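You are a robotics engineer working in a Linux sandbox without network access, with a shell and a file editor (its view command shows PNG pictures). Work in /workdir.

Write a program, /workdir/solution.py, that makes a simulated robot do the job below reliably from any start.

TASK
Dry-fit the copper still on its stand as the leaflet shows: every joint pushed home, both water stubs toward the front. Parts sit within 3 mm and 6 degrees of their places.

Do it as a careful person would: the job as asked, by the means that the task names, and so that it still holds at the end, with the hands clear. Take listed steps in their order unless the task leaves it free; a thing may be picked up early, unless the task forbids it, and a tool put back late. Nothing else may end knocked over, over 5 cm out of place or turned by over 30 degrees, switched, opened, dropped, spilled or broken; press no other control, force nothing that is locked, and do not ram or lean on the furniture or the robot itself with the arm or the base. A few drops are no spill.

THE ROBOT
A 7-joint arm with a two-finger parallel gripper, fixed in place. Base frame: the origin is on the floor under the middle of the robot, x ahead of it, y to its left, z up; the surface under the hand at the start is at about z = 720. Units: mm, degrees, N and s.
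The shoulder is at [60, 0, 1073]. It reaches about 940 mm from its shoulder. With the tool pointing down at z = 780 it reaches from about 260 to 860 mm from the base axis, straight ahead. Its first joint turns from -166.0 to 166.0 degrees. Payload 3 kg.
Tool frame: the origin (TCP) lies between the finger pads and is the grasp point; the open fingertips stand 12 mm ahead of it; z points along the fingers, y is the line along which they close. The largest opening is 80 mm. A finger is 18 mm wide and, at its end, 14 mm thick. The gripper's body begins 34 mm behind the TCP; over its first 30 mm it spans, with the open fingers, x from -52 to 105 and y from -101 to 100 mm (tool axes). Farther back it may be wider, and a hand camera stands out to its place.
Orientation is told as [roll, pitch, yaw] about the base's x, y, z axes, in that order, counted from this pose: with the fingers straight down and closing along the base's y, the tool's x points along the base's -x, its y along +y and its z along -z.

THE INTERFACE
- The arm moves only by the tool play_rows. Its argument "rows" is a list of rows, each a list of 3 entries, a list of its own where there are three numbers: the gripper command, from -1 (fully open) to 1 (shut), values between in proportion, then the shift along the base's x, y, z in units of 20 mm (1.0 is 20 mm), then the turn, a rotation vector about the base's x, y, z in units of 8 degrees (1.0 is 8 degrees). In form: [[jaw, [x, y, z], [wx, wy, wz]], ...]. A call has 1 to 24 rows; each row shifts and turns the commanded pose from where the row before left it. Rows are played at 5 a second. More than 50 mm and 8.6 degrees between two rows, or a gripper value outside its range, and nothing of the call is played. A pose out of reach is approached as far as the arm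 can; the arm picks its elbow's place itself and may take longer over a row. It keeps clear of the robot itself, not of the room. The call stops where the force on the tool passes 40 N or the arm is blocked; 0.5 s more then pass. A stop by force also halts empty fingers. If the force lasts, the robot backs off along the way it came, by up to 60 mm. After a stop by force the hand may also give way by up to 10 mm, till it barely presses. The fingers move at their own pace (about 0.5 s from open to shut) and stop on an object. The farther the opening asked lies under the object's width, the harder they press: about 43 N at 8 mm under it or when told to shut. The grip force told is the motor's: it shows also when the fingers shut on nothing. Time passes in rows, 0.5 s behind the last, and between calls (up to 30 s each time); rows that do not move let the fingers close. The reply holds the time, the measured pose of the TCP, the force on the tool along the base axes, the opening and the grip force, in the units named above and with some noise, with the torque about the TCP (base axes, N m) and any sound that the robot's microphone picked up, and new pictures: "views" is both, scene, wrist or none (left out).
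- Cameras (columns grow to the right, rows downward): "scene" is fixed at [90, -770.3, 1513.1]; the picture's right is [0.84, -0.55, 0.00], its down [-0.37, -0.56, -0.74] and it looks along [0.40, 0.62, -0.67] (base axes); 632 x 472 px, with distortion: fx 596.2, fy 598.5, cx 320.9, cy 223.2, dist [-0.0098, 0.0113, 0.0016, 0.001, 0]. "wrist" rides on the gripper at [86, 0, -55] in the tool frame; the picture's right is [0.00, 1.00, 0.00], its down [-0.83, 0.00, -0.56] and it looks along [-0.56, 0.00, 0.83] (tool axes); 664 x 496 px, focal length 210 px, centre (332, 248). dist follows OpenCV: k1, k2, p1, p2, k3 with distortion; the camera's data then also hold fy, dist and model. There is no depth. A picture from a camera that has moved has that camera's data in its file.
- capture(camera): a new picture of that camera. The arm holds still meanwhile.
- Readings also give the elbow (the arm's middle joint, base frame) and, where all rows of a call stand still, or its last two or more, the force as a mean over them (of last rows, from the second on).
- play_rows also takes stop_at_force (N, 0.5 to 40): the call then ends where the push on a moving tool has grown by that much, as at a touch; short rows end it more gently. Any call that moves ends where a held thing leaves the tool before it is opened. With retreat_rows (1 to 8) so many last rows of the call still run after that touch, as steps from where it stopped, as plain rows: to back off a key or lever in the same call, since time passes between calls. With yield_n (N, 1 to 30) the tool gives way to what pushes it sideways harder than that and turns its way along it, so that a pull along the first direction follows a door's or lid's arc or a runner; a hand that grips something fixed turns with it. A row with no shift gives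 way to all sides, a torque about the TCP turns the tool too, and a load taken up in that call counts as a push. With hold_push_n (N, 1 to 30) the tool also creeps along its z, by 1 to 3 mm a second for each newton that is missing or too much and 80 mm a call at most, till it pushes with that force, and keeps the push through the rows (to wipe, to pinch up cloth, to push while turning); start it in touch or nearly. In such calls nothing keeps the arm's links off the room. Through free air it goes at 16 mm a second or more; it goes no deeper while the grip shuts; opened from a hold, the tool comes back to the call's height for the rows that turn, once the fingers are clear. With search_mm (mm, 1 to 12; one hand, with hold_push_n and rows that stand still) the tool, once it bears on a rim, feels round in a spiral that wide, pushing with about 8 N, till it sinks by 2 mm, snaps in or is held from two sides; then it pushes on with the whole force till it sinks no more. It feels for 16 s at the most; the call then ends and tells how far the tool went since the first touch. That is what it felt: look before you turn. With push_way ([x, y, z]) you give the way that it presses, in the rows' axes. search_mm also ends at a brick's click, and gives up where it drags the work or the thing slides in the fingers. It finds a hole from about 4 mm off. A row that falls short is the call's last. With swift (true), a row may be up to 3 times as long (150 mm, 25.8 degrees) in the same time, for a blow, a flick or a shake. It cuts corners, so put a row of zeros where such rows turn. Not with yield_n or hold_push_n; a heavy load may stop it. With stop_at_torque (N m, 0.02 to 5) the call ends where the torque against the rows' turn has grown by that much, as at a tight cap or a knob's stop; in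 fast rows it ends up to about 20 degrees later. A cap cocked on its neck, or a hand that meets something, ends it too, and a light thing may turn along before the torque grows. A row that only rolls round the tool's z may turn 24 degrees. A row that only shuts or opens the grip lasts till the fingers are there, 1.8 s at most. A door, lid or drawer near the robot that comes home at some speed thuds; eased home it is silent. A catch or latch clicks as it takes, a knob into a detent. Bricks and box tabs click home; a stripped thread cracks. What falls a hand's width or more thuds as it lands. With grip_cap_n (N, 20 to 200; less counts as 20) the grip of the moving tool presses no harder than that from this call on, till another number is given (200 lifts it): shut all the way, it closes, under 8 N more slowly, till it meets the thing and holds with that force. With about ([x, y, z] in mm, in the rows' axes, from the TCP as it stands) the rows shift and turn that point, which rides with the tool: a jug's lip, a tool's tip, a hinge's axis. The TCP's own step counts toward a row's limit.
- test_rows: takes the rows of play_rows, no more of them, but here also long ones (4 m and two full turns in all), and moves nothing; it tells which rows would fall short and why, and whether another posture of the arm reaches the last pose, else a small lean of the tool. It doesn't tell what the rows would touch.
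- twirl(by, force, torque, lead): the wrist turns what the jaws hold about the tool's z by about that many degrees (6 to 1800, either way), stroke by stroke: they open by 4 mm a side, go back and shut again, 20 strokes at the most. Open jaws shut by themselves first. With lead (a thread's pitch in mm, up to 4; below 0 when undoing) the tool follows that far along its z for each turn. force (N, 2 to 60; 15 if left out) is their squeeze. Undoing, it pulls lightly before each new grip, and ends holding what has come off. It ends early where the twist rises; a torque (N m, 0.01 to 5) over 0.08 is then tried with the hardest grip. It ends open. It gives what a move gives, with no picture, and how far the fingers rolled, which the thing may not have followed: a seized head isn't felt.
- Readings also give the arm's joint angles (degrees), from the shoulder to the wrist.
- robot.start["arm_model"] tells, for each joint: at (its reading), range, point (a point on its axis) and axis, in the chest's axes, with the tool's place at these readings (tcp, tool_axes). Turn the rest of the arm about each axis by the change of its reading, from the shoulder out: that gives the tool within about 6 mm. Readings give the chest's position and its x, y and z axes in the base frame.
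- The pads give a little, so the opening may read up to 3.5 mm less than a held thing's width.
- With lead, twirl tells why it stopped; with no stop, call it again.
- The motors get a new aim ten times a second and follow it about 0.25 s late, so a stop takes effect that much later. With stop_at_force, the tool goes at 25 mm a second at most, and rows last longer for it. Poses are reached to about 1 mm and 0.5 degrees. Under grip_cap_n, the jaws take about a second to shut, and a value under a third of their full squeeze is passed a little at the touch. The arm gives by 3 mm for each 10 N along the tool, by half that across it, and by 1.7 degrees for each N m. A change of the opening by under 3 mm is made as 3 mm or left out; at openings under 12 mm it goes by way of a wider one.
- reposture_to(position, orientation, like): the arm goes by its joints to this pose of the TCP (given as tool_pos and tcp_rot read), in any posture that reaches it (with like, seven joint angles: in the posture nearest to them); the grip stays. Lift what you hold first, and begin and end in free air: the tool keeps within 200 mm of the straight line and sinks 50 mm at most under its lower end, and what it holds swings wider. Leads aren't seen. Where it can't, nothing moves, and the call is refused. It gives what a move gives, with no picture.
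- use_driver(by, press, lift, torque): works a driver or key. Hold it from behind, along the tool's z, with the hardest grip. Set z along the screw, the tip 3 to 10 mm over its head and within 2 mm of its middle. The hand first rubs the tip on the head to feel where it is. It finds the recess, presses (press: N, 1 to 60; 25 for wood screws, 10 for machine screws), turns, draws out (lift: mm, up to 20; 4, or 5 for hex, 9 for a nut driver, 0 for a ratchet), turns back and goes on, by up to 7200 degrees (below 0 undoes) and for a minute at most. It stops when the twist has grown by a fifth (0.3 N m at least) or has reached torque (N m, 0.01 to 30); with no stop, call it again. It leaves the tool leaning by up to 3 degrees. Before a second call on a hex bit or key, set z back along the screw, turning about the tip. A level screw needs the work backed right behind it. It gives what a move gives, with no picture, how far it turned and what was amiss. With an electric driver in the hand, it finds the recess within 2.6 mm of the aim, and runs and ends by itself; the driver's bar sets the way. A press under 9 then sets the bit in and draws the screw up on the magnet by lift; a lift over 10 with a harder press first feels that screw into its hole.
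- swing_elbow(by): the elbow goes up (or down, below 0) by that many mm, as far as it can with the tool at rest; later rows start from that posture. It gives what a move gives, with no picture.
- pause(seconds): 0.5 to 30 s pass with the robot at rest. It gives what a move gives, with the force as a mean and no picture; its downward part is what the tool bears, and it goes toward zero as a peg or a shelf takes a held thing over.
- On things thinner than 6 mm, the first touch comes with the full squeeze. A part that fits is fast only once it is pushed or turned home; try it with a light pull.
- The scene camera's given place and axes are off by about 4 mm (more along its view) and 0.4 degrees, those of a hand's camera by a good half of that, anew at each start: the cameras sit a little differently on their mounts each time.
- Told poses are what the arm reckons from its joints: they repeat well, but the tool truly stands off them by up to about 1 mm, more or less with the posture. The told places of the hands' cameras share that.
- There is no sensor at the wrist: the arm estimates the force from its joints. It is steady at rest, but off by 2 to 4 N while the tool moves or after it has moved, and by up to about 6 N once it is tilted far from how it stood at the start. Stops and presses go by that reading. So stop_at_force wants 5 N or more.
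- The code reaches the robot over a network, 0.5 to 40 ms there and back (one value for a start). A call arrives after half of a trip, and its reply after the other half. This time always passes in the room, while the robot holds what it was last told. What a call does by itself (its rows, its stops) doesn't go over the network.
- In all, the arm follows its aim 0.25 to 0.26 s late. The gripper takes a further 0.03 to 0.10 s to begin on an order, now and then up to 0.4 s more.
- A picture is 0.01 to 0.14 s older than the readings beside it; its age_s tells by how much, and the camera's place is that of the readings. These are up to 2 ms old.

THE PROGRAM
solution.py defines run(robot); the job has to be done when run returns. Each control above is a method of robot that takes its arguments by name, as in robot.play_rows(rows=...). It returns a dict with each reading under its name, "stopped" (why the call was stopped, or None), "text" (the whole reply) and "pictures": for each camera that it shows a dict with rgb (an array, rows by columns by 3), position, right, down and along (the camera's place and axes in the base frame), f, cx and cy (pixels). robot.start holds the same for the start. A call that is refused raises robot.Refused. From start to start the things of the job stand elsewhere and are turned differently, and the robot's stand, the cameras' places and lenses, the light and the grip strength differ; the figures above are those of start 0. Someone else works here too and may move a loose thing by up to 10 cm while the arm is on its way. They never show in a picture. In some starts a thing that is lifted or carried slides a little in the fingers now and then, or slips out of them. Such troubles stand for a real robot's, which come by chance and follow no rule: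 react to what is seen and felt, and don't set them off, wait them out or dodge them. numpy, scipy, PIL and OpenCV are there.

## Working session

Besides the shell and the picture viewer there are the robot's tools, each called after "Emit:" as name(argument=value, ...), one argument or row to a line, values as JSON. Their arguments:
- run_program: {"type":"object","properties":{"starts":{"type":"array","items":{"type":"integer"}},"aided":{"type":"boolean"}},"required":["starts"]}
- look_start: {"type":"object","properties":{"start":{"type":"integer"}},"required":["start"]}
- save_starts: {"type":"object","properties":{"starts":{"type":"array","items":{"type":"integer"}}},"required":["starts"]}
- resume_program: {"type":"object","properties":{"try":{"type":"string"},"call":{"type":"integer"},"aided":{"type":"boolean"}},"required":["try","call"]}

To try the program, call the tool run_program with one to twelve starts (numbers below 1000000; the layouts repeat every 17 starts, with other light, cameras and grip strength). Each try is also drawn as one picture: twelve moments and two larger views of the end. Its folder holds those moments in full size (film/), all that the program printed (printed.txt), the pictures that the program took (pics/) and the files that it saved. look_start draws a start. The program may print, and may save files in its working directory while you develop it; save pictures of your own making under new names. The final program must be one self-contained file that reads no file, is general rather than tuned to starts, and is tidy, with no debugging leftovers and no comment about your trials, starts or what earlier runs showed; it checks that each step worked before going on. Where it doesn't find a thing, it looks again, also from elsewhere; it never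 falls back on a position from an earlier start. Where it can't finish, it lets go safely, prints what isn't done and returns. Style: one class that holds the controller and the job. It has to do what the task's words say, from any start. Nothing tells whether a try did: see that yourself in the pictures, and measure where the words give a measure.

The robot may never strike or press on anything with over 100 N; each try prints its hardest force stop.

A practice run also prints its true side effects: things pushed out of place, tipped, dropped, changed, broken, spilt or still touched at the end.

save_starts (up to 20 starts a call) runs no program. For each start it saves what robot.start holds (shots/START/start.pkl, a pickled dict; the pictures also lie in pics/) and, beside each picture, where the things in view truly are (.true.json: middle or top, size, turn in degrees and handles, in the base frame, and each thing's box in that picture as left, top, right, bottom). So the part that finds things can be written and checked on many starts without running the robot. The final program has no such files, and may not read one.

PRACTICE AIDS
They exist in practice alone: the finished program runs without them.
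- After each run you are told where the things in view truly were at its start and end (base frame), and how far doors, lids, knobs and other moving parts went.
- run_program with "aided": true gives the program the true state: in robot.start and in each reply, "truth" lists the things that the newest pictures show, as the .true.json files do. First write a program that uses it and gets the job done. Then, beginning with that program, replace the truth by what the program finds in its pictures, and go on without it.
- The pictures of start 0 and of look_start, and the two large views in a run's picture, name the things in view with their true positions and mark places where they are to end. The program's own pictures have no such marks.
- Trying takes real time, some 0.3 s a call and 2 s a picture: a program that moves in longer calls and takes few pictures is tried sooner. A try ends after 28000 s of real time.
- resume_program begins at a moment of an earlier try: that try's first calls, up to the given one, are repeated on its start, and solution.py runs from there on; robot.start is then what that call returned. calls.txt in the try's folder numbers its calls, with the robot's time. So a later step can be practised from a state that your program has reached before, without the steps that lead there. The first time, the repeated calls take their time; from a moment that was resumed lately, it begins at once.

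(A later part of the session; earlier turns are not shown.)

```bash
cd /workdir; sed -n 290,301p dev/src/00_head.py; sed -n 1,32p dev/src/60_job.py; cat dev/tail.py; cat dev/util.py; cat dev/pics.py; ls; ls tries | tail -20
```

```text
        self.kit = None
        self.false_lead = np.zeros(3)
        self.parts = []
        self.fitted = {}
        self.done = set()
        self.tries = Counter()
        self.tried = []
        self.held = None
        self.upset = False
        self.tones = {}
        self.lens = self.view(robot.start["pictures"]["wrist"], robot.start)
        self.clutter = np.zeros((0, 3))

    # ---------------------------------------------------------------- keeping track of the parts

    def survey(self):
        """Finds the kit and all its parts, and the camera's true place on the hand."""
        self.parts, self.opening = [], 80.0
        self.glide(shift(max(1, 1090 - self.tool[2, 3]) * Z) @ self.tool, pace=40)
        self.find_kit(look_round=self.tries[SURVEY] > 1)
        guess, views = self.kit[:3, 3], self.overview()
        quality = self.calibrate(views)
        self.say("kit", quality)  #D
        if quality < (CLEAR if self.tries[SURVEY] < 4 else SEEN):
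            self.mount, self.false_lead = CAMERA_MOUNT, guess
            raise Setback("the stand was not found")
        self.find_parts(views, KIT)
        self.calibrate_closely(views)
        for part in self.parts:  #D
            self.say("found", part.kind, part.score, part=(part.kind, part.pose))  #D
        self.done.add(SURVEY)
        for part in self.parts:
            part.doubted = part.score < SURE
        if self.missing() or any(part.doubted for part in self.parts):
            self.take_stock(views)

    def calibrate_closely(self, views):
        """Fits the camera's place on the hand and the socket's place from four sides."""
        top, back = apply(self.kit, SOCKET_AT + 75 * Z), bearing(self.kit[:3, 1])
        close = [self.look_from(self.viewpoints(top, 130, back + way, slant, (off, 30)))
                 for way, slant, off in ((80, 35, 35), (0, 60, 25), (0, 10, 45), (-80, 35, 35))]
        kit, quality = self.fit(SOCKET, self.kit, views + close, (5, 5, 5, 0.02, 0.02, 0.02),
                                self.kit @ shift(SOCKET_AT), (8, *CLOSE_BLURS), self.scenery()[1:], calibrate=True)
        self.say("calibrated", quality, *difference(self.kit, kit), *difference(CAMERA_MOUNT, self.mount), apply(kit, SOCKET_AT))  #D


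RESUME = None
UPTO = None
INJECT = None
#STATE


def run(robot):
    import pickle, time, base64, traceback
    np.set_printoptions(precision=2, suppress=True, linewidth=220)
    names = {'riveted copper boiler':'boiler','vapour cone':'cone','still collar':'collar','still cap':'cap','column tube':'column','column reducer':'reducer','copper stub':'stub','long condenser pipe':'pipe','water jacket':'jacket','jacket tee':'tee','swan neck':'swan neck'}
    logf = open("log.txt", "w")
    t0 = time.time()
    rng = np.random.default_rng(int(robot.start['pictures']['wrist']['rgb'].sum()) if robot.start.get('pictures') and 'wrist' in robot.start['pictures'] else 0)

    class Spy:
        calls, trace, countdown, dropped = 0, [], None, set()
        truth = robot.start.get("truth") or []
        start, Refused = robot.start, robot.Refused
        def __getattr__(self, name):
            def call(**kw):
                drop = False
                if Spy.countdown is not None and (name == "reposture_to" or name == "play_rows" and "stop_at_force" not in kw and sum(norm(row[1]) for row in kw["rows"]) > 0.8):
                    drop, Spy.countdown = Spy.countdown == 0, (Spy.countdown - 1 if Spy.countdown else None)
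                if drop:
                    rows = kw.get("rows") or [[1, [0, 0, 0], [0, 0, 0]]] * 3
                    k = int(rng.integers(min(2, len(rows) - 1), min(len(rows), 15)))
                    jaw = max(-1, 1 - (b.reading["width"] + 24) / 40)
                    rows = rows[:k] + [[jaw, row[1], row[2]] for row in rows[k:k + 2]] + [[jaw, [0, 0, 0], [0, 0, 0]]] * 2 + [[1, [0, 0, 0], [0, 0, 0]]] * 4
                    r = dict(robot.play_rows(rows=rows)); r["stopped"] = "injected drop at %s" % np.round(apply(inv(b.kit), r["tool_pos"]))
                else:
                    r = getattr(robot, name)(**kw)
                Spy.calls += 1
                Spy.trace.append((Spy.calls, name, {k: v for k, v in kw.items() if k != "rows"}, {k: r.get(k) for k in ("t", "joint angles", "tool_pos", "tcp_rot", "contact_force", "width", "stopped")}))
                if r.get("truth") and r.get("pictures"): Spy.truth = r["truth"]
                if r.get("stopped") and "as much as was asked" not in r["stopped"]: print("   STOP", Spy.calls, r["stopped"], file=logf)
                extra = [l for l in r["text"].split("\n") if "sound" in l or "heard" in l or "click" in l or "thud" in l]
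                if extra: print("   SOUND", Spy.calls, extra, file=logf)
                return r
            return call

    class Dev(StillBuilder):
        shots = []
        def say(self, *words, part=None):
            text = " ".join(f"{w:.2f}" if isinstance(w, float) else str(np.round(w, 2)) if isinstance(w, (np.ndarray, tuple)) else str(w) for w in words)
            if part and Spy.truth:
                pts = apply(part[1], SHAPES[part[0]].points); local = SHAPES[part[0]].points
                c = apply(part[1], (local.min(0) + local.max(0)) / 2)
                same = [t for t in Spy.truth if names.get(t["name"]) == part[0]]
                if same:
                    t = min(same, key=lambda t: norm(c - t["centre"]))
                    text += f" | est-true {c - t['centre']} yaw {t['yaw']}/{bearing(part[1][:3,0]):.0f} tilt {t.get('tilt')}/{angle(part[1][:3,2], Z):.1f}"
            print(f"[{Spy.calls} {self.reading['t']:.0f}s {time.time()-t0:.0f}r v{len(self.shots)}]", text, "F", np.round(self.reading["contact_force"], 0), file=logf, flush=True)
        def pick(self, part, plan):
            self.picking = True
            try: super().pick(part, plan)
            finally: self.picking = False
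        def grip(self, part, plan):
            Spy.countdown = None
            super().grip(part, plan)
            index = self.next_step()
            if INJECT and getattr(self, "picking", False) and index not in Spy.dropped and rng.random() < INJECT.get(index, INJECT.get("all", 0)):
                Spy.dropped.add(index)
                Spy.countdown = 0 if rng.random() < INJECT.get("first", 0.45) else int(rng.integers(1, 5))
        def let_go(self):
            Spy.countdown = None
            super().let_go()
        def view(self, picture, reading):
            self.last_picture = picture
            return super().view(picture, reading)
        def snap(self):
            view = super().snap()
            pic = dict(self.last_picture); pic["rgb"] = cv2.imencode(".png", np.uint8(np.round(pic["rgb"])))[1]
            self.shots.append(dict(pic=pic, reading={k: v for k, v in self.reading.items() if k != "pictures"}, truth=Spy.truth or None, state=self.state(), call=Spy.calls))
            return view
        def state(self):
            return pickle.dumps({k: getattr(self, k) for k in ("kit", "mount", "parts", "fitted", "done", "tries", "held", "tones", "aim", "opening", "upset")} | {"clutter": np.float16(self.clutter)})
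        def checkpoint(self):
            n = len(self.done) - 1
            pickle.dump((Spy.calls, self.state()), open(f"state{n}.pkl", "wb"))
            self.say("=== checkpoint", n)
            if UPTO is not None and n >= UPTO: raise KeyboardInterrupt

    if RESUME and "wrist" not in (robot.start.get("pictures") or {}):
        Spy.start = dict(robot.start, pictures=robot.capture(camera="wrist")["pictures"]); Spy.calls += 1
    if RESUME:
        Spy.start = dict(RESUME["start"], **{k: v for k, v in Spy.start.items()})
    b = Dev(Spy()); b.say("grain", float(b.lens.grain))
    if RESUME:
        Spy.calls += RESUME["calls"]
        vars(b).update(pickle.loads(base64.b64decode(RESUME["state"]))); b.clutter = np.float64(b.clutter)
    try:
        if "experiment" in globals(): experiment(b)
        else: b.build()
    except KeyboardInterrupt:
        pass
    except Exception:
        traceback.print_exc(file=logf); print(traceback.format_exc()[-300:])
    finally:
        pickle.dump(dict(shots=Dev.shots, trace=Spy.trace, start={k: Spy.start[k] for k in ("arm_model", "chest position")}), open("shots.pkl", "wb"))
        for t in (Spy.truth or []): print("TRUTH", t["name"], t["centre"], t["yaw"], t["tilt"], t["foot_top_z"], file=logf)
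        print("fitted", len(b.fitted), "t", b.reading["t"], "real", round(time.time() - t0), "pics", len(Dev.shots))
        logf.close()
import sys,json,pickle,time,glob; sys.path.insert(0,'/workdir/dev')
from still import *
np.set_printoptions(precision=2,suppress=True,linewidth=200)
def start(s): return pickle.load(open(f'/workdir/shots/{s}/start.pkl','rb'))
def builder(s,cls=None): return (cls or StillBuilder)(Record(start=start(s),Refused=RuntimeError))
def things(s):
    out=[]
    for c in ('scene','wrist'):
        for t in json.load(open(f'/workdir/shots/{s%17}/pics/000_{c}.true.json'))['things']:
            if not any(o['name']==t['name'] and o['centre']==t['centre'] for o in out): out.append(t)
    return out
def true_kit(s):
    T=things(s);p=[t for t in T if t['name']=='long condenser pipe'][0]
    K=turn(Z,p['yaw']);o=np.array([*p['centre'][:2],732])-apply(K,(295,75,0))
    k=inv(K)@shift(o);l=k[:3,3];l[:2]=np.round(l[:2]/5)*5 if p['yaw']==-90 else l[:2]
    return shift(apply(K,l))@K
def sheet(ims,n,path='/tmp/a.png'):
    ims=list(ims)
    while len(ims)%n: ims.append(ims[0]*0)
    cv2.imwrite(path,np.vstack([np.hstack(ims[i:i+n]) for i in range(0,len(ims),n)])[...,::-1])
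def draw(b,v,items,N=400,pad=12,label='',others=()):
    ms=[m for m in (b.edges(body,T,v,3,others) for body,T in items) if m]
    for m in ms: m.pixels=b.project(v,m.points)[0]
    o=np.zeros((N,N,3),np.uint8)
    if not ms: return o
    uv=np.concatenate([m.pixels for m in ms]);lo=np.maximum(uv.min(0)-pad,0).astype(int);hi=(uv.max(0)+pad).astype(int)
    im=np.clip(v.rgb[lo[1]:hi[1],lo[0]:hi[0]],0,255).astype(np.uint8);K=N/max(im.shape[:2])
    im=cv2.resize(im,None,fx=K,fy=K,interpolation=cv2.INTER_CUBIC)
    for m in ms:
        r,w=b.match(m,np.zeros(len(m.points)),.7)
        for p,ww in zip((m.pixels-lo+.5)*K-.5,w): cv2.circle(im,(int(p[0]*16),int(p[1]*16)),13,(0,255,0) if ww>.4 else (0,120,255),-1,cv2.LINE_AA,4)
    o[:im.shape[0],:im.shape[1]]=im[:N,:N];cv2.putText(o,label,(4,14),0,.5,(255,255,0),1);return o
def survey(s):
    d=pickle.load(open(glob.glob(f'/workdir/runs/0[01][890]_start{s}/survey.pkl')[0],'rb'))
    b=StillBuilder(Record(start=d['start'],Refused=RuntimeError)); b.kit=d['kit']
    return b,[b.view(p,r) for p,r,t in d['views']],d
KIND={'riveted copper boiler':'boiler','vapour cone':'cone','still collar':'collar','still cap':'cap','column tube':'column','column reducer':'reducer','copper stub':'stub','long condenser pipe':'pipe','water jacket':'jacket','jacket tee':'tee','swan neck':'swan neck'}
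def all_things(s,d=None):
    d=d or survey(s)[2];out=[]
    for t in things(s)+[t for p,r,T in d['views'] for t in T]:
        if not any(o['name']==t['name'] and norm(np.subtract(o['centre'],t['centre']))<8 for o in out): out.append(t)
    return out
def shots(run):
    d=pickle.load(open(glob.glob(f'/workdir/runs/{run}*')[0]+'/shots.pkl','rb'))
    for s in d['shots']: s['pic']['rgb']=cv2.imdecode(s['pic']['rgb'],1)
    s=d['shots'][0]; st=dict(s['reading'],pictures=dict(wrist=s['pic']),**d['start'])
    b=StillBuilder(Record(start=st,Refused=RuntimeError))
    def at(i,state=None):
        s=d['shots'][i]; vars(b).update(pickle.loads(s['state'])); b.clutter=np.float64(b.clutter); b.reading=s['reading']
        return b.view(s['pic'],s['reading'])
    return b,at,d['shots']
def err(kind,pose,truth):
    local=SHAPES[kind].points;c=apply(pose,(local.min(0)+local.max(0))/2)
    same=[t for t in truth if KIND.get(t['name'])==kind]
    return c-min(same,key=lambda t:norm(c-t['centre']))['centre'] if same else np.full(3,np.nan)
# pics.py RUN FIRST LAST [step]: contact sheet of the pictures that a clean run took (by capture call numbers)
import sys; sys.path.insert(0,'/workdir/dev')
from util import *
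def captures(run):
    d=glob.glob(f'/workdir/runs/{run}*')[0]
    calls=[int(l.split()[0]) for l in open(d+'/calls.txt') if 'capture' in l]
    files=sorted(glob.glob(d+'/pics/*.png'),key=lambda f:int(f.split('/')[-1].split('_')[0]))
    files=[f for f in files if not f.split('/')[-1].startswith('000')]
    return list(zip(calls[::-1],files[::-1]))[::-1]
if __name__=='__main__':
    ims=[]
    for c,f in captures(sys.argv[1]):
        if int(sys.argv[2])<=c<=int(sys.argv[3]):
            im=cv2.resize(cv2.imread(f)[:430,:,::-1],None,fx=.5,fy=.5,interpolation=cv2.INTER_AREA).copy(); cv2.putText(im,str(c),(4,16),0,.6,(255,255,0),2); ims.append(im)
    sheet(ims[::int(sys.argv[4]) if len(sys.argv)>4 else 1],5)
__pycache__
dev
pics
runs
shots
solution.py
start0ls: cannot access 'tries': No such file or directory
```

```bash
cd /workdir; sed -n 690,790p runs/029_start211/calls.txt | cut -c1-220; ls runs/029_start211 runs/030_start211
```

```text
690 1158.3 s play_rows
691 1159.5 s play_rows
692 1161.7 s play_rows
693 1162.6 s play_rows
694 1164.6 s play_rows
695 1166.3 s play_rows
696 1167.3 s play_rows
697 1168.8 s play_rows
698 1170.4 s play_rows
699 1170.5 s capture
700 1172.5 s play_rows
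701 1172.5 s capture
702 1173.7 s play_rows
703 1180.8 s play_rows
704 1182.7 s reposture_to
705 1183.6 s reposture_to
706 1185.6 s play_rows
707 1186.9 s play_rows
708 1186.9 s capture
709 1188.7 s play_rows
710 1188.8 s capture
711 1190.2 s play_rows
712 1191.8 s play_rows
713 1192.7 s play_rows
714 1194.7 s play_rows
715 1195.6 s play_rows
716 1197.0 s play_rows
717 1197.0 s capture
718 1198.6 s play_rows
719 1201.5 s play_rows
720 1203.8 s play_rows
721 1205.6 s reposture_to
722 1207.4 s play_rows
723 1207.4 s capture
724 1208.6 s play_rows
725 1212.5 s play_rows
726 1213.5 s play_rows
727 1215.0 s play_rows
728 1216.0 s play_rows
729 1217.8 s play_rows
730 1217.8 s capture
731 1220.0 s play_rows
732 1220.1 s capture
733 1221.4 s play_rows
734 1223.2 s play_rows
735 1225.3 s play_rows
736 1226.3 s play_rows
737 1227.2 s play_rows
738 1228.2 s play_rows
739 1229.2 s play_rows
740 1229.2 s capture
741 1230.8 s play_rows
742 1234.4 s play_rows
743 1237.8 s play_rows
744 1239.6 s play_rows
745 1239.6 s capture
746 1242.0 s play_rows
747 1242.1 s capture
748 1243.4 s play_rows
749 1245.1 s play_rows
750 1246.0 s play_rows
751 1247.0 s play_rows
752 1247.9 s play_rows
753 1250.6 s play_rows
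754 1251.6 s play_rows
755 1252.5 s play_rows
756 1253.5 s play_rows
757 1254.4 s play_rows
758 1256.6 s play_rows
759 1257.7 s play_rows
760 1261.3 s play_rows
761 1262.2 s play_rows
762 1263.8 s play_rows
763 1265.5 s play_rows
764 1265.6 s capture
765 1267.8 s play_rows
766 1267.8 s capture
767 1269.2 s play_rows
768 1272.0 s play_rows
769 1272.8 s play_rows
770 1272.8 s capture
771 1275.2 s play_rows
772 1276.7 s reposture_to
773 1277.5 s play_rows
774 1277.5 s capture
775 1280.2 s play_rows
776 1281.0 s play_rows
777 1281.0 s capture
778 1283.2 s play_rows
779 1284.9 s play_rows
780 1286.5 s play_rows
781 1290.7 s play_rows
782 1291.4 s play_rows
783 1291.5 s capture
784 1294.2 s play_rows
785 1295.0 s play_rows
786 1295.0 s capture
787 1297.7 s play_rows
788 1298.5 s play_rows
789 1298.5 s capture
790 1302.4 s reposture_to
runs/029_start211:
calls.txt
film
film.png
pics
printed.txt
solution.py

runs/030_start211:
calls.txt
film
film.png
log.txt
pics
printed.txt
shots.pkl
solution.py
state0.pkl
state1.pkl
state10.pkl
state11.pkl
state12.pkl
state13.pkl
state14.pkl
state15.pkl
state2.pkl
state3.pkl
state4.pkl
state5.pkl
state6.pkl
state7.pkl
state8.pkl
state9.pkl
```

```bash
cd /workdir; python3 dev/pics.py 029_start211 600 766
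```

```text
(no output)
```

View /tmp/a.png

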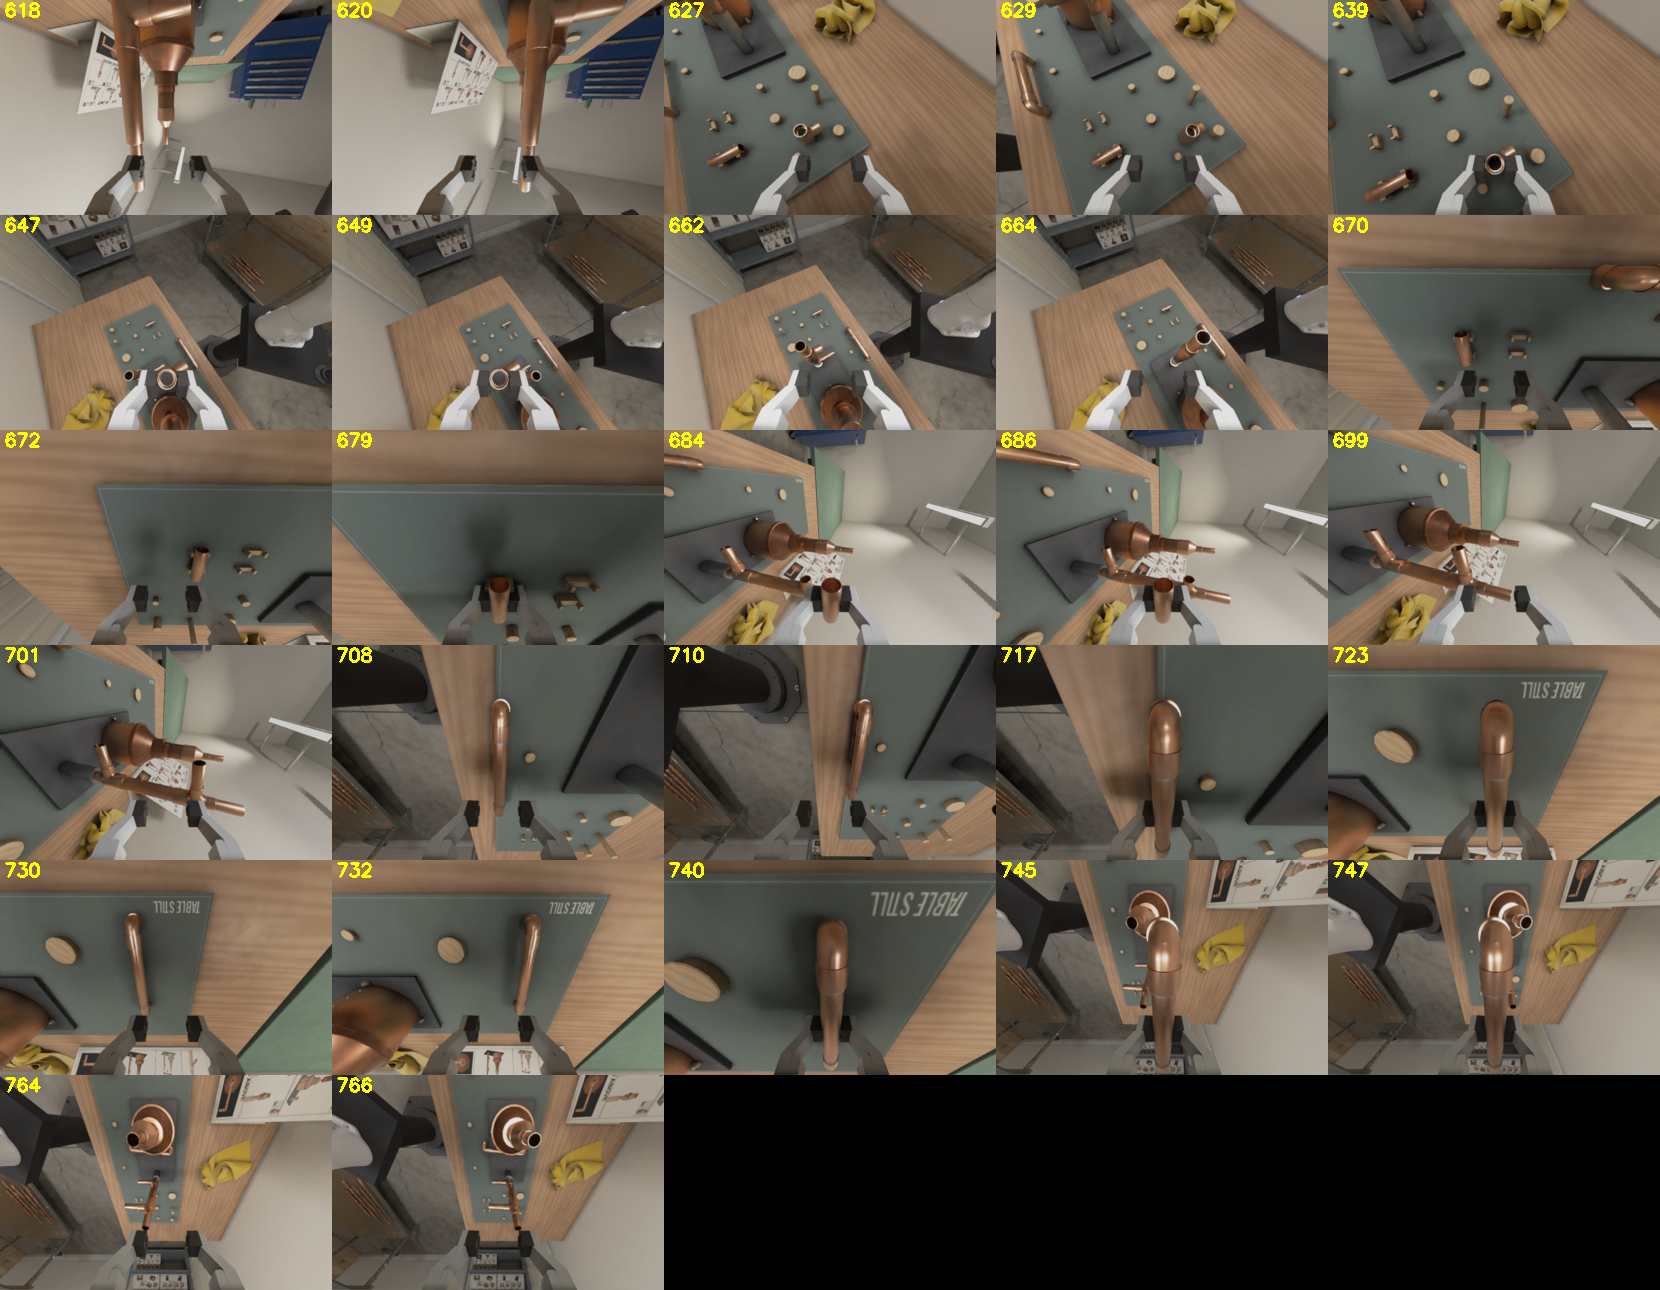

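```bash
cd /workdir; cat > solution.py <<'EOF'
import pickle
def run(robot):
    s = robot.start
    print({k: s[k] for k in ("t", "tool_pos", "tcp_rot", "contact_force", "moment", "width", "stopped") if k in s})
    out = []
    for c in ("wrist", "scene"):
        r = robot.capture(camera=c)
        out.append(r)
        for t in r.get("truth") or []:
            if t["name"] in ("swan neck", "copper stub", "long condenser pipe", "column reducer"):
                print(c, t["name"], t["centre"], t["yaw"], t.get("tilt"), t.get("foot_top_z"))
    pickle.dump(out, open("out.pkl", "wb"))
EOF
```

```text
(no output)
```

Emit:
resume_program(
  try="029_start211",
  call=761,
  aided=true,
)

```text
start 211: the program ran to its end; ended at 1262 s after 2 calls; force stops 0; side effects: none; picture: runs/031_start211/film.png
truly, at the start (base frame, mm): riveted copper boiler middle [238.0, 792.0, 772.0], turned 79.0 degrees; vapour cone middle [109.0, 654.0, 760.0], turned -32.0 degrees; still collar middle [385.0, 626.0, 745.0], turned -45.0 degrees; still cap middle [318.0, 559.0, 745.0], turned -45.0 degrees; column tube middle [638.0, 522.0, 740.0], turned -45.0 degrees; column reducer middle [255.0, 495.0, 766.0], turned -45.0 degrees; copper stub middle [717.0, 163.0, 755.0], turned -79.0 degrees; long condenser pipe middle [753.0, 272.0, 869.0], turned -45.0 degrees; jacket tee middle [638.0, 267.0, 761.0], turned -45.0 degrees; water jacket middle [806.0, 219.0, 792.0], turned -45.0 degrees; jacket tee middle [761.0, 202.0, 761.0], turned 45.0 degrees; copper stub middle [590.0, 187.0, 748.0], turned -45.0 degrees; copper stub middle [640.0, 138.0, 748.0], turned -45.0 degrees; swan neck middle [431.0, 233.0, 749.0], turned 135.0 degrees; still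 kit board middle [467.0, 403.0, 751.0], turned -45.0 degrees; still stand middle [491.0, 428.0, 772.0], turned -45.0 degrees
truly, at the end (base frame, mm): riveted copper boiler middle [453.0, 467.0, 784.0], turned -45.0 degrees; vapour cone middle [453.0, 467.0, 848.0], turned 76.0 degrees; still collar middle [452.0, 467.0, 878.0], turned 15.0 degrees; still cap middle [452.0, 467.0, 893.0], turned 90.0 degrees; column tube middle [452.0, 467.0, 932.0], turned 166.0 degrees; column reducer middle [452.0, 467.0, 978.0], turned 75.0 degrees; copper stub middle [452.0, 467.0, 1023.0], turned -75.0 degrees; long condenser pipe middle [558.0, 360.0, 909.0], turned 118.0 degrees; jacket tee middle [554.0, 356.0, 841.0], turned -135.0 degrees; water jacket middle [559.0, 360.0, 911.0], turned -15.0 degrees; jacket tee middle [554.0, 355.0, 981.0], turned -135.0 degrees; copper stub middle [532.0, 334.0, 839.0], turned -46.0 degrees; copper stub middle [531.0, 332.0, 979.0], turned -34.0 degrees; swan neck middle [479.0, 412.0, 752.0], turned -141.0 degrees; still stand middle [492.0, 428.0, 772.0], turned -45.0 degrees; still kit board middle [467.0, 403.0, 751.0], turned -45.0 degrees
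{'t': 1262.2, 'tool_pos': [504.0, 415.1, 1044.9], 'tcp_rot': [-0.1, -0.1, -45.0], 'contact_force': [1.6, 2.3, 0.1], 'moment': [-0.21, 0.09, -0.02], 'width': 37.2, 'stopped': None}
wrist column reducer [452.0, 467.0, 978.0] 75.0 0 [944.0, 1012.0]
wrist copper stub [452.0, 467.0, 1023.0] -75.0 0 [1000.0, 1046.0]
wrist long condenser pipe [558.0, 360.0, 909.0] 118.0 0 [772.0, 1046.0]
wrist copper stub [532.0, 334.0, 839.0] -46.0 93 [828.0, 850.0]
wrist copper stub [531.0, 332.0, 979.0] -34.0 96 [966.0, 992.0]
wrist swan neck [479.0, 412.0, 752.0] -141.0 100 [739.0, 764.0]
scene column reducer [452.0, 467.0, 978.0] 75.0 0 [944.0, 1012.0]
scene copper stub [452.0, 467.0, 1023.0] -75.0 0 [1000.0, 1046.0]
scene long condenser pipe [558.0, 360.0, 909.0] 118.0 0 [772.0, 1046.0]
scene copper stub [532.0, 334.0, 839.0] -46.0 93 [828.0, 850.0]
scene copper stub [531.0, 332.0, 979.0] -34.0 96 [966.0, 992.0]
scene swan neck [479.0, 412.0, 752.0] -141.0 100 [739.0, 764.0]
```

Emit:
resume_program(
  try="029_start211",
  call=747,
  aided=true,
)

```text
start 211: the program ran to its end; ended at 1242 s after 2 calls; force stops 0; side effects: still neck is still touched; picture: runs/032_start211/film.png
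truly, at the start (base frame, mm): riveted copper boiler middle [238.0, 792.0, 772.0], turned 79.0 degrees; vapour cone middle [109.0, 654.0, 760.0], turned -32.0 degrees; still collar middle [385.0, 626.0, 745.0], turned -45.0 degrees; still cap middle [318.0, 559.0, 745.0], turned -45.0 degrees; column tube middle [638.0, 522.0, 740.0], turned -45.0 degrees; column reducer middle [255.0, 495.0, 766.0], turned -45.0 degrees; copper stub middle [717.0, 163.0, 755.0], turned -79.0 degrees; long condenser pipe middle [753.0, 272.0, 869.0], turned -45.0 degrees; jacket tee middle [638.0, 267.0, 761.0], turned -45.0 degrees; water jacket middle [806.0, 219.0, 792.0], turned -45.0 degrees; jacket tee middle [761.0, 202.0, 761.0], turned 45.0 degrees; copper stub middle [590.0, 187.0, 748.0], turned -45.0 degrees; copper stub middle [640.0, 138.0, 748.0], turned -45.0 degrees; swan neck middle [431.0, 233.0, 749.0], turned 135.0 degrees; still kit board middle [467.0, 403.0, 751.0], turned -45.0 degrees; still stand middle [491.0, 428.0, 772.0], turned -45.0 degrees
truly, at the end (base frame, mm): riveted copper boiler middle [453.0, 467.0, 784.0], turned -45.0 degrees; vapour cone middle [453.0, 467.0, 848.0], turned 75.0 degrees; still collar middle [452.0, 467.0, 878.0], turned 15.0 degrees; still cap middle [452.0, 467.0, 893.0], turned 90.0 degrees; column tube middle [452.0, 467.0, 932.0], turned 166.0 degrees; column reducer middle [452.0, 467.0, 978.0], turned 74.0 degrees; copper stub middle [452.0, 467.0, 1023.0], turned -80.0 degrees; long condenser pipe middle [558.0, 360.0, 909.0], turned 118.0 degrees; jacket tee middle [554.0, 356.0, 841.0], turned -135.0 degrees; water jacket middle [559.0, 360.0, 911.0], turned -15.0 degrees; jacket tee middle [554.0, 355.0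, 981.0], turned -135.0 degrees; copper stub middle [532.0, 334.0, 839.0], turned -46.0 degrees; copper stub middle [531.0, 332.0, 978.0], turned -33.0 degrees; swan neck middle [477.0, 385.0, 1140.0], turned 135.0 degrees; still stand middle [492.0, 428.0, 772.0], turned -45.0 degrees; still kit board middle [467.0, 403.0, 751.0], turned -45.0 degrees
{'t': 1242.1, 'tool_pos': [477.4, 385.3, 1146.5], 'tcp_rot': [-0.1, 0.1, -45.3], 'contact_force': [0.1, -1.6, -1.4], 'moment': [0.02, -0.05, -0.03], 'width': 14.7, 'stopped': None}
wrist column reducer [452.0, 467.0, 978.0] 74.0 0 [944.0, 1012.0]
wrist copper stub [452.0, 467.0, 1023.0] -80.0 0 [1000.0, 1046.0]
wrist long condenser pipe [558.0, 360.0, 909.0] 118.0 0 [772.0, 1046.0]
wrist copper stub [532.0, 334.0, 839.0] -46.0 92 [828.0, 851.0]
wrist copper stub [531.0, 332.0, 978.0] -33.0 97 [965.0, 992.0]
wrist swan neck [477.0, 385.0, 1140.0] 135.0 4 [1122.0, 1158.0]
scene column reducer [452.0, 467.0, 978.0] 74.0 0 [944.0, 1012.0]
scene copper stub [452.0, 467.0, 1023.0] -80.0 0 [1000.0, 1046.0]
scene long condenser pipe [558.0, 360.0, 909.0] 118.0 0 [772.0, 1046.0]
scene copper stub [532.0, 334.0, 839.0] -46.0 92 [828.0, 851.0]
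scene copper stub [531.0, 332.0, 978.0] -33.0 97 [965.0, 992.0]
scene swan neck [477.0, 385.0, 1140.0] 135.0 4 [1122.0, 1158.0]
```

Emit:
resume_program(
  try="029_start211",
  call=758,
  aided=true,
)

```text
start 211: the program ran to its end; ended at 1257 s after 2 calls; force stops 0; side effects: still neck is still touched; picture: runs/033_start211/film.png
truly, at the start (base frame, mm): riveted copper boiler middle [238.0, 792.0, 772.0], turned 79.0 degrees; vapour cone middle [109.0, 654.0, 760.0], turned -32.0 degrees; still collar middle [385.0, 626.0, 745.0], turned -45.0 degrees; still cap middle [318.0, 559.0, 745.0], turned -45.0 degrees; column tube middle [638.0, 522.0, 740.0], turned -45.0 degrees; column reducer middle [255.0, 495.0, 766.0], turned -45.0 degrees; copper stub middle [717.0, 163.0, 755.0], turned -79.0 degrees; long condenser pipe middle [753.0, 272.0, 869.0], turned -45.0 degrees; jacket tee middle [638.0, 267.0, 761.0], turned -45.0 degrees; water jacket middle [806.0, 219.0, 792.0], turned -45.0 degrees; jacket tee middle [761.0, 202.0, 761.0], turned 45.0 degrees; copper stub middle [590.0, 187.0, 748.0], turned -45.0 degrees; copper stub middle [640.0, 138.0, 748.0], turned -45.0 degrees; swan neck middle [431.0, 233.0, 749.0], turned 135.0 degrees; still kit board middle [467.0, 403.0, 751.0], turned -45.0 degrees; still stand middle [491.0, 428.0, 772.0], turned -45.0 degrees
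truly, at the end (base frame, mm): riveted copper boiler middle [453.0, 467.0, 784.0], turned -45.0 degrees; vapour cone middle [453.0, 467.0, 848.0], turned 75.0 degrees; still collar middle [452.0, 467.0, 878.0], turned 15.0 degrees; still cap middle [452.0, 467.0, 893.0], turned 90.0 degrees; column tube middle [452.0, 467.0, 932.0], turned 165.0 degrees; column reducer middle [453.0, 467.0, 979.0], turned 74.0 degrees; copper stub middle [454.0, 469.0, 1023.0], turned -80.0 degrees; long condenser pipe middle [558.0, 360.0, 909.0], turned 118.0 degrees; jacket tee middle [554.0, 356.0, 841.0], turned -135.0 degrees; water jacket middle [558.0, 360.0, 911.0], turned -15.0 degrees; jacket tee middle [553.0, 355.0, 981.0], turned -135.0 degrees; copper stub middle [532.0, 334.0, 839.0], turned -46.0 degrees; copper stub middle [530.0, 332.0, 979.0], turned -33.0 degrees; swan neck middle [501.0, 410.0, 1063.0], turned 135.0 degrees; still stand middle [492.0, 428.0, 772.0], turned -45.0 degrees; still kit board middle [467.0, 403.0, 751.0], turned -45.0 degrees
{'t': 1256.6, 'tool_pos': [504.0, 414.2, 1065.7], 'tcp_rot': [0.2, -0.1, -45.1], 'contact_force': [1.3, 0.1, 1.3], 'moment': [0.03, 0.04, -0.05], 'width': 15.2, 'stopped': None}
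wrist column reducer [453.0, 467.0, 979.0] 74.0 1 [944.0, 1013.0]
wrist copper stub [454.0, 469.0, 1023.0] -80.0 4 [1000.0, 1047.0]
wrist long condenser pipe [558.0, 360.0, 909.0] 118.0 0 [772.0, 1046.0]
wrist copper stub [532.0, 334.0, 839.0] -46.0 93 [828.0, 850.0]
wrist copper stub [530.0, 332.0, 979.0] -33.0 97 [965.0, 992.0]
wrist swan neck [501.0, 410.0, 1063.0] 135.0 34 [1040.0, 1085.0]
scene column reducer [453.0, 467.0, 979.0] 74.0 1 [944.0, 1013.0]
scene copper stub [454.0, 469.0, 1023.0] -80.0 4 [1000.0, 1047.0]
scene long condenser pipe [558.0, 360.0, 909.0] 118.0 0 [772.0, 1046.0]
scene copper stub [532.0, 334.0, 839.0] -46.0 93 [828.0, 850.0]
scene copper stub [530.0, 332.0, 979.0] -33.0 97 [965.0, 992.0]
scene swan neck [501.0, 410.0, 1063.0] 135.0 34 [1040.0, 1085.0]
```

```bash
cd /workdir; cat dev/mk.py; tail -40 runs/030_start211/log.txt | cut -c1-230; grep -h "levelled\|push 12" runs/02[0-8]*/log.txt | grep -A1 levelled | grep -v "^--" | cut -c1-150 | head -0; ls dev
```

```text
# mk.py [upto=N] [from=RUNDIR:STEP] [exp=file] : builds solution.py with the dev tail
import sys,pickle,base64,subprocess,glob
a=dict(x.split('=') for x in sys.argv[1:])
subprocess.run('cd /workdir; cat dev/src/*.py > dev/still.py',shell=True)
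t=open('/workdir/dev/tail.py').read()
if 'upto' in a: t=t.replace('UPTO = None','UPTO = '+a['upto'])
if 'inject' in a: t=t.replace('INJECT = None','INJECT = '+a['inject'])
if 'from' in a:
    d,k=a['from'].split(':'); d=glob.glob(f'/workdir/runs/{d}*')[0]
    calls,state=pickle.load(open(f'{d}/state{k}.pkl','rb'))
    st=pickle.load(open(f'{d}/shots.pkl','rb'))['start']
    t=t.replace('#STATE','RESUME = '+repr(dict(calls=calls,state=base64.b64encode(state),start=st)))
    print('resume',d.split('/')[-1],'call',calls)
open('/workdir/solution.py','w').write(open('/workdir/dev/still.py').read()+t+(open(a['exp']).read() if 'exp' in a else ''))
subprocess.run('python3 -m py_compile /workdir/solution.py',shell=True)
[658 1028s 1631r v126] measure tee 0.50 [-0.66 -0.03  0.16] [ 0.89 -0.12  4.21] F [1. 2. 0.]
[658 1028s 1632r v126] inspect upper water stub [0.52 0.5  0.4  0.46] [-0.38 -2.47  1.13] [-68.87 -80.08  -8.26] F [1. 2. 0.]
[658 1028s 1632r v126] === checkpoint 13 F [1. 2. 0.]
[658 1028s 1632r v126] plan swan neck 0.77 [ 0.   0.  27.1] [ 0.  0. -1.] 180 F [1. 2. 0.]
[667 1044s 1649r v128] measure swan neck 0.68 [ 2.3  -0.5   5.37] [-4.71 -4.73  0.67] F [ 2. -1.  0.]
[671 1050s 1656r v128] gripped 14.70 15.60 [-0.05  0.32 -0.19] [-0.    0.14 -0.17] F [ 2. -2.  1.]
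[672 1050s 1657r v129] held swan neck 0.55 0.52 F [ 2. -2.  1.]
[673 1051s 1661r v129] SETBACK  no clear way for the arm F [-0. -1. -1.]
[677 1059s 1672r v130] held swan neck 0.60 0.63 F [ 2. -1. -1.]
[681 1067s 1685r v130] === checkpoint 13 F [1. 1. 0.]
[681 1067s 1685r v130] plan swan neck 0.79 [ 0.   0.  27.1] [ 0.  0. -1.] -180 F [1. 1. 0.]
[691 1082s 1701r v132] measure swan neck 0.62 [0.04 0.41 0.11] [-0.    0.    0.01] F [2. 0. 1.]
[695 1087s 1707r v132] gripped 15.00 15.60 [ 0.39  0.27 -0.28] [-0.1   0.1  -0.01] F [ 0. -1. -0.]
[696 1087s 1708r v133] held swan neck 0.55 0.69 F [ 0. -1. -0.]
   STOP 698 stopped in row 10: the held thing left the tool; the commanded pose is now the measured one
   SOUND 698 ['heard: thud']
[698 1092s 1715r v133] SETBACK  the swan neck slipped out of the fingers F [ 3.  1. -1.]
[728 1124s 1753r v142] kit again 0.68 [ 0.07  0.16 -0.25] [-0.03 -0.02  0.01] F [ 2. -0.  0.]
[728 1124s 1760r v142] stock: gone ['swan neck'] found [('swan neck', 1.47)] F [ 2. -0.  0.]
[738 1141s 1785r v145] found swan neck 1.59 [290.13 580.04 731.35] [-0.  0.  1.] F [ 0. -1.  0.]
[738 1141s 1785r v145] missing [] F [ 0. -1.  0.]
[738 1141s 1785r v145] === checkpoint 13 F [ 0. -1.  0.]
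[738 1141s 1786r v145] plan swan neck 0.94 [-25.    0.   27.1] [ 0.  0. -1.] -180 F [ 0. -1.  0.]
[745 1158s 1800r v147] measure swan neck 0.65 [ 0.19 -0.    0.58] [0.   0.   0.06] F [ 3.  1. -1.]
[749 1163s 1806r v147] gripped 15.00 15.60 [ 0.48  0.22 -0.23] [ 0.1  -0.1  -0.01] F [2. 0. 3.]
[750 1163s 1808r v148] held swan neck 0.55 0.62 F [2. 0. 3.]
[759 1182s 1831r v150] measure stub 0.56 [-0.02  0.12 -0.59] [ 0. -0.  0.] F [1. 1. 0.]
[759 1182s 1831r v150] measure pipe 0.46 [-0.    0.   -0.49] [ 0.31 -0.2  -0.  ] F [1. 1. 0.]
[759 1182s 1831r v150] held swan neck 0.66 0.56 F [1. 1. 0.]
[764 1189s 1852r v150] enter 13 [-0.42 -1.76  0.  ] 6.65 [-0.23  0.69] F [2. 1. 2.]
[768 1195s 1877r v150] levelled [0. 0.] [0.67 0.31 0.07] [-0.14  0.14 -0.04] False F [ 2. -0. -1.]
[770 1199s 1894r v150] push 12 1.97 True F [ 1. -1.  1.]
[771 1202s 1910r v150] push 22 1.77 True F [ 1. -1.  1.]
[778 1209s 1920r v152] inspect swan neck [0.65 0.64 0.46 0.59] [0.38 0.67 0.7 ] [   0.58    0.19 -179.92] F [ 1. -2. -1.]
[778 1209s 1920r v152] === checkpoint 14 F [ 1. -2. -1.]
[796 1234s 1949r v156] measure tee 0.45 [ 0.96  0.04 -0.  ] [-0.27  0.93 -3.44] F [ 3.  1. -0.]
[796 1234s 1949r v156] inspect lower water stub [0.45 0.43 0.25 0.39] [ 0.98 -1.41  1.47] [39.2  27.22  4.51] F [ 3.  1. -0.]
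[796 1234s 1950r v156] measure tee 0.41 [ 0.02 -1.18  0.07] [-1.45  0.48 -2.42] F [ 3.  1. -0.]
[796 1234s 1950r v156] inspect upper water stub [0.5  0.47 0.35 0.42] [-0.05 -0.79  0.48] [-68.98 -79.21  -3.75] F [ 3.  1. -0.]
[796 1234s 1950r v156] === checkpoint 15 F [ 3.  1. -0.]
base.py
cache
cal0.pkl
cam.py
dims.py
ed.py
ev_drop.py
ev_find.py
ev_held.py
ev_held2.py
ev_kit.py
ev_plan.py
ev_route.py
ev_seam.py
ev_seam2.py
ev_slide.py
ev_stock.py
ev_survey.py
ev_tee.py
final.py
final_029.py
fit0.py
hops.py
kin.py
leaflet.png
lg.sh
mk.py
odd.sh
pics.py
seamset.py
src
src_019
src_020
src_022
src_026
src_026b
src_027
src_028
src_029
still.py
t_survey.py
tail.py
tr.py
undef.py
util.py
```

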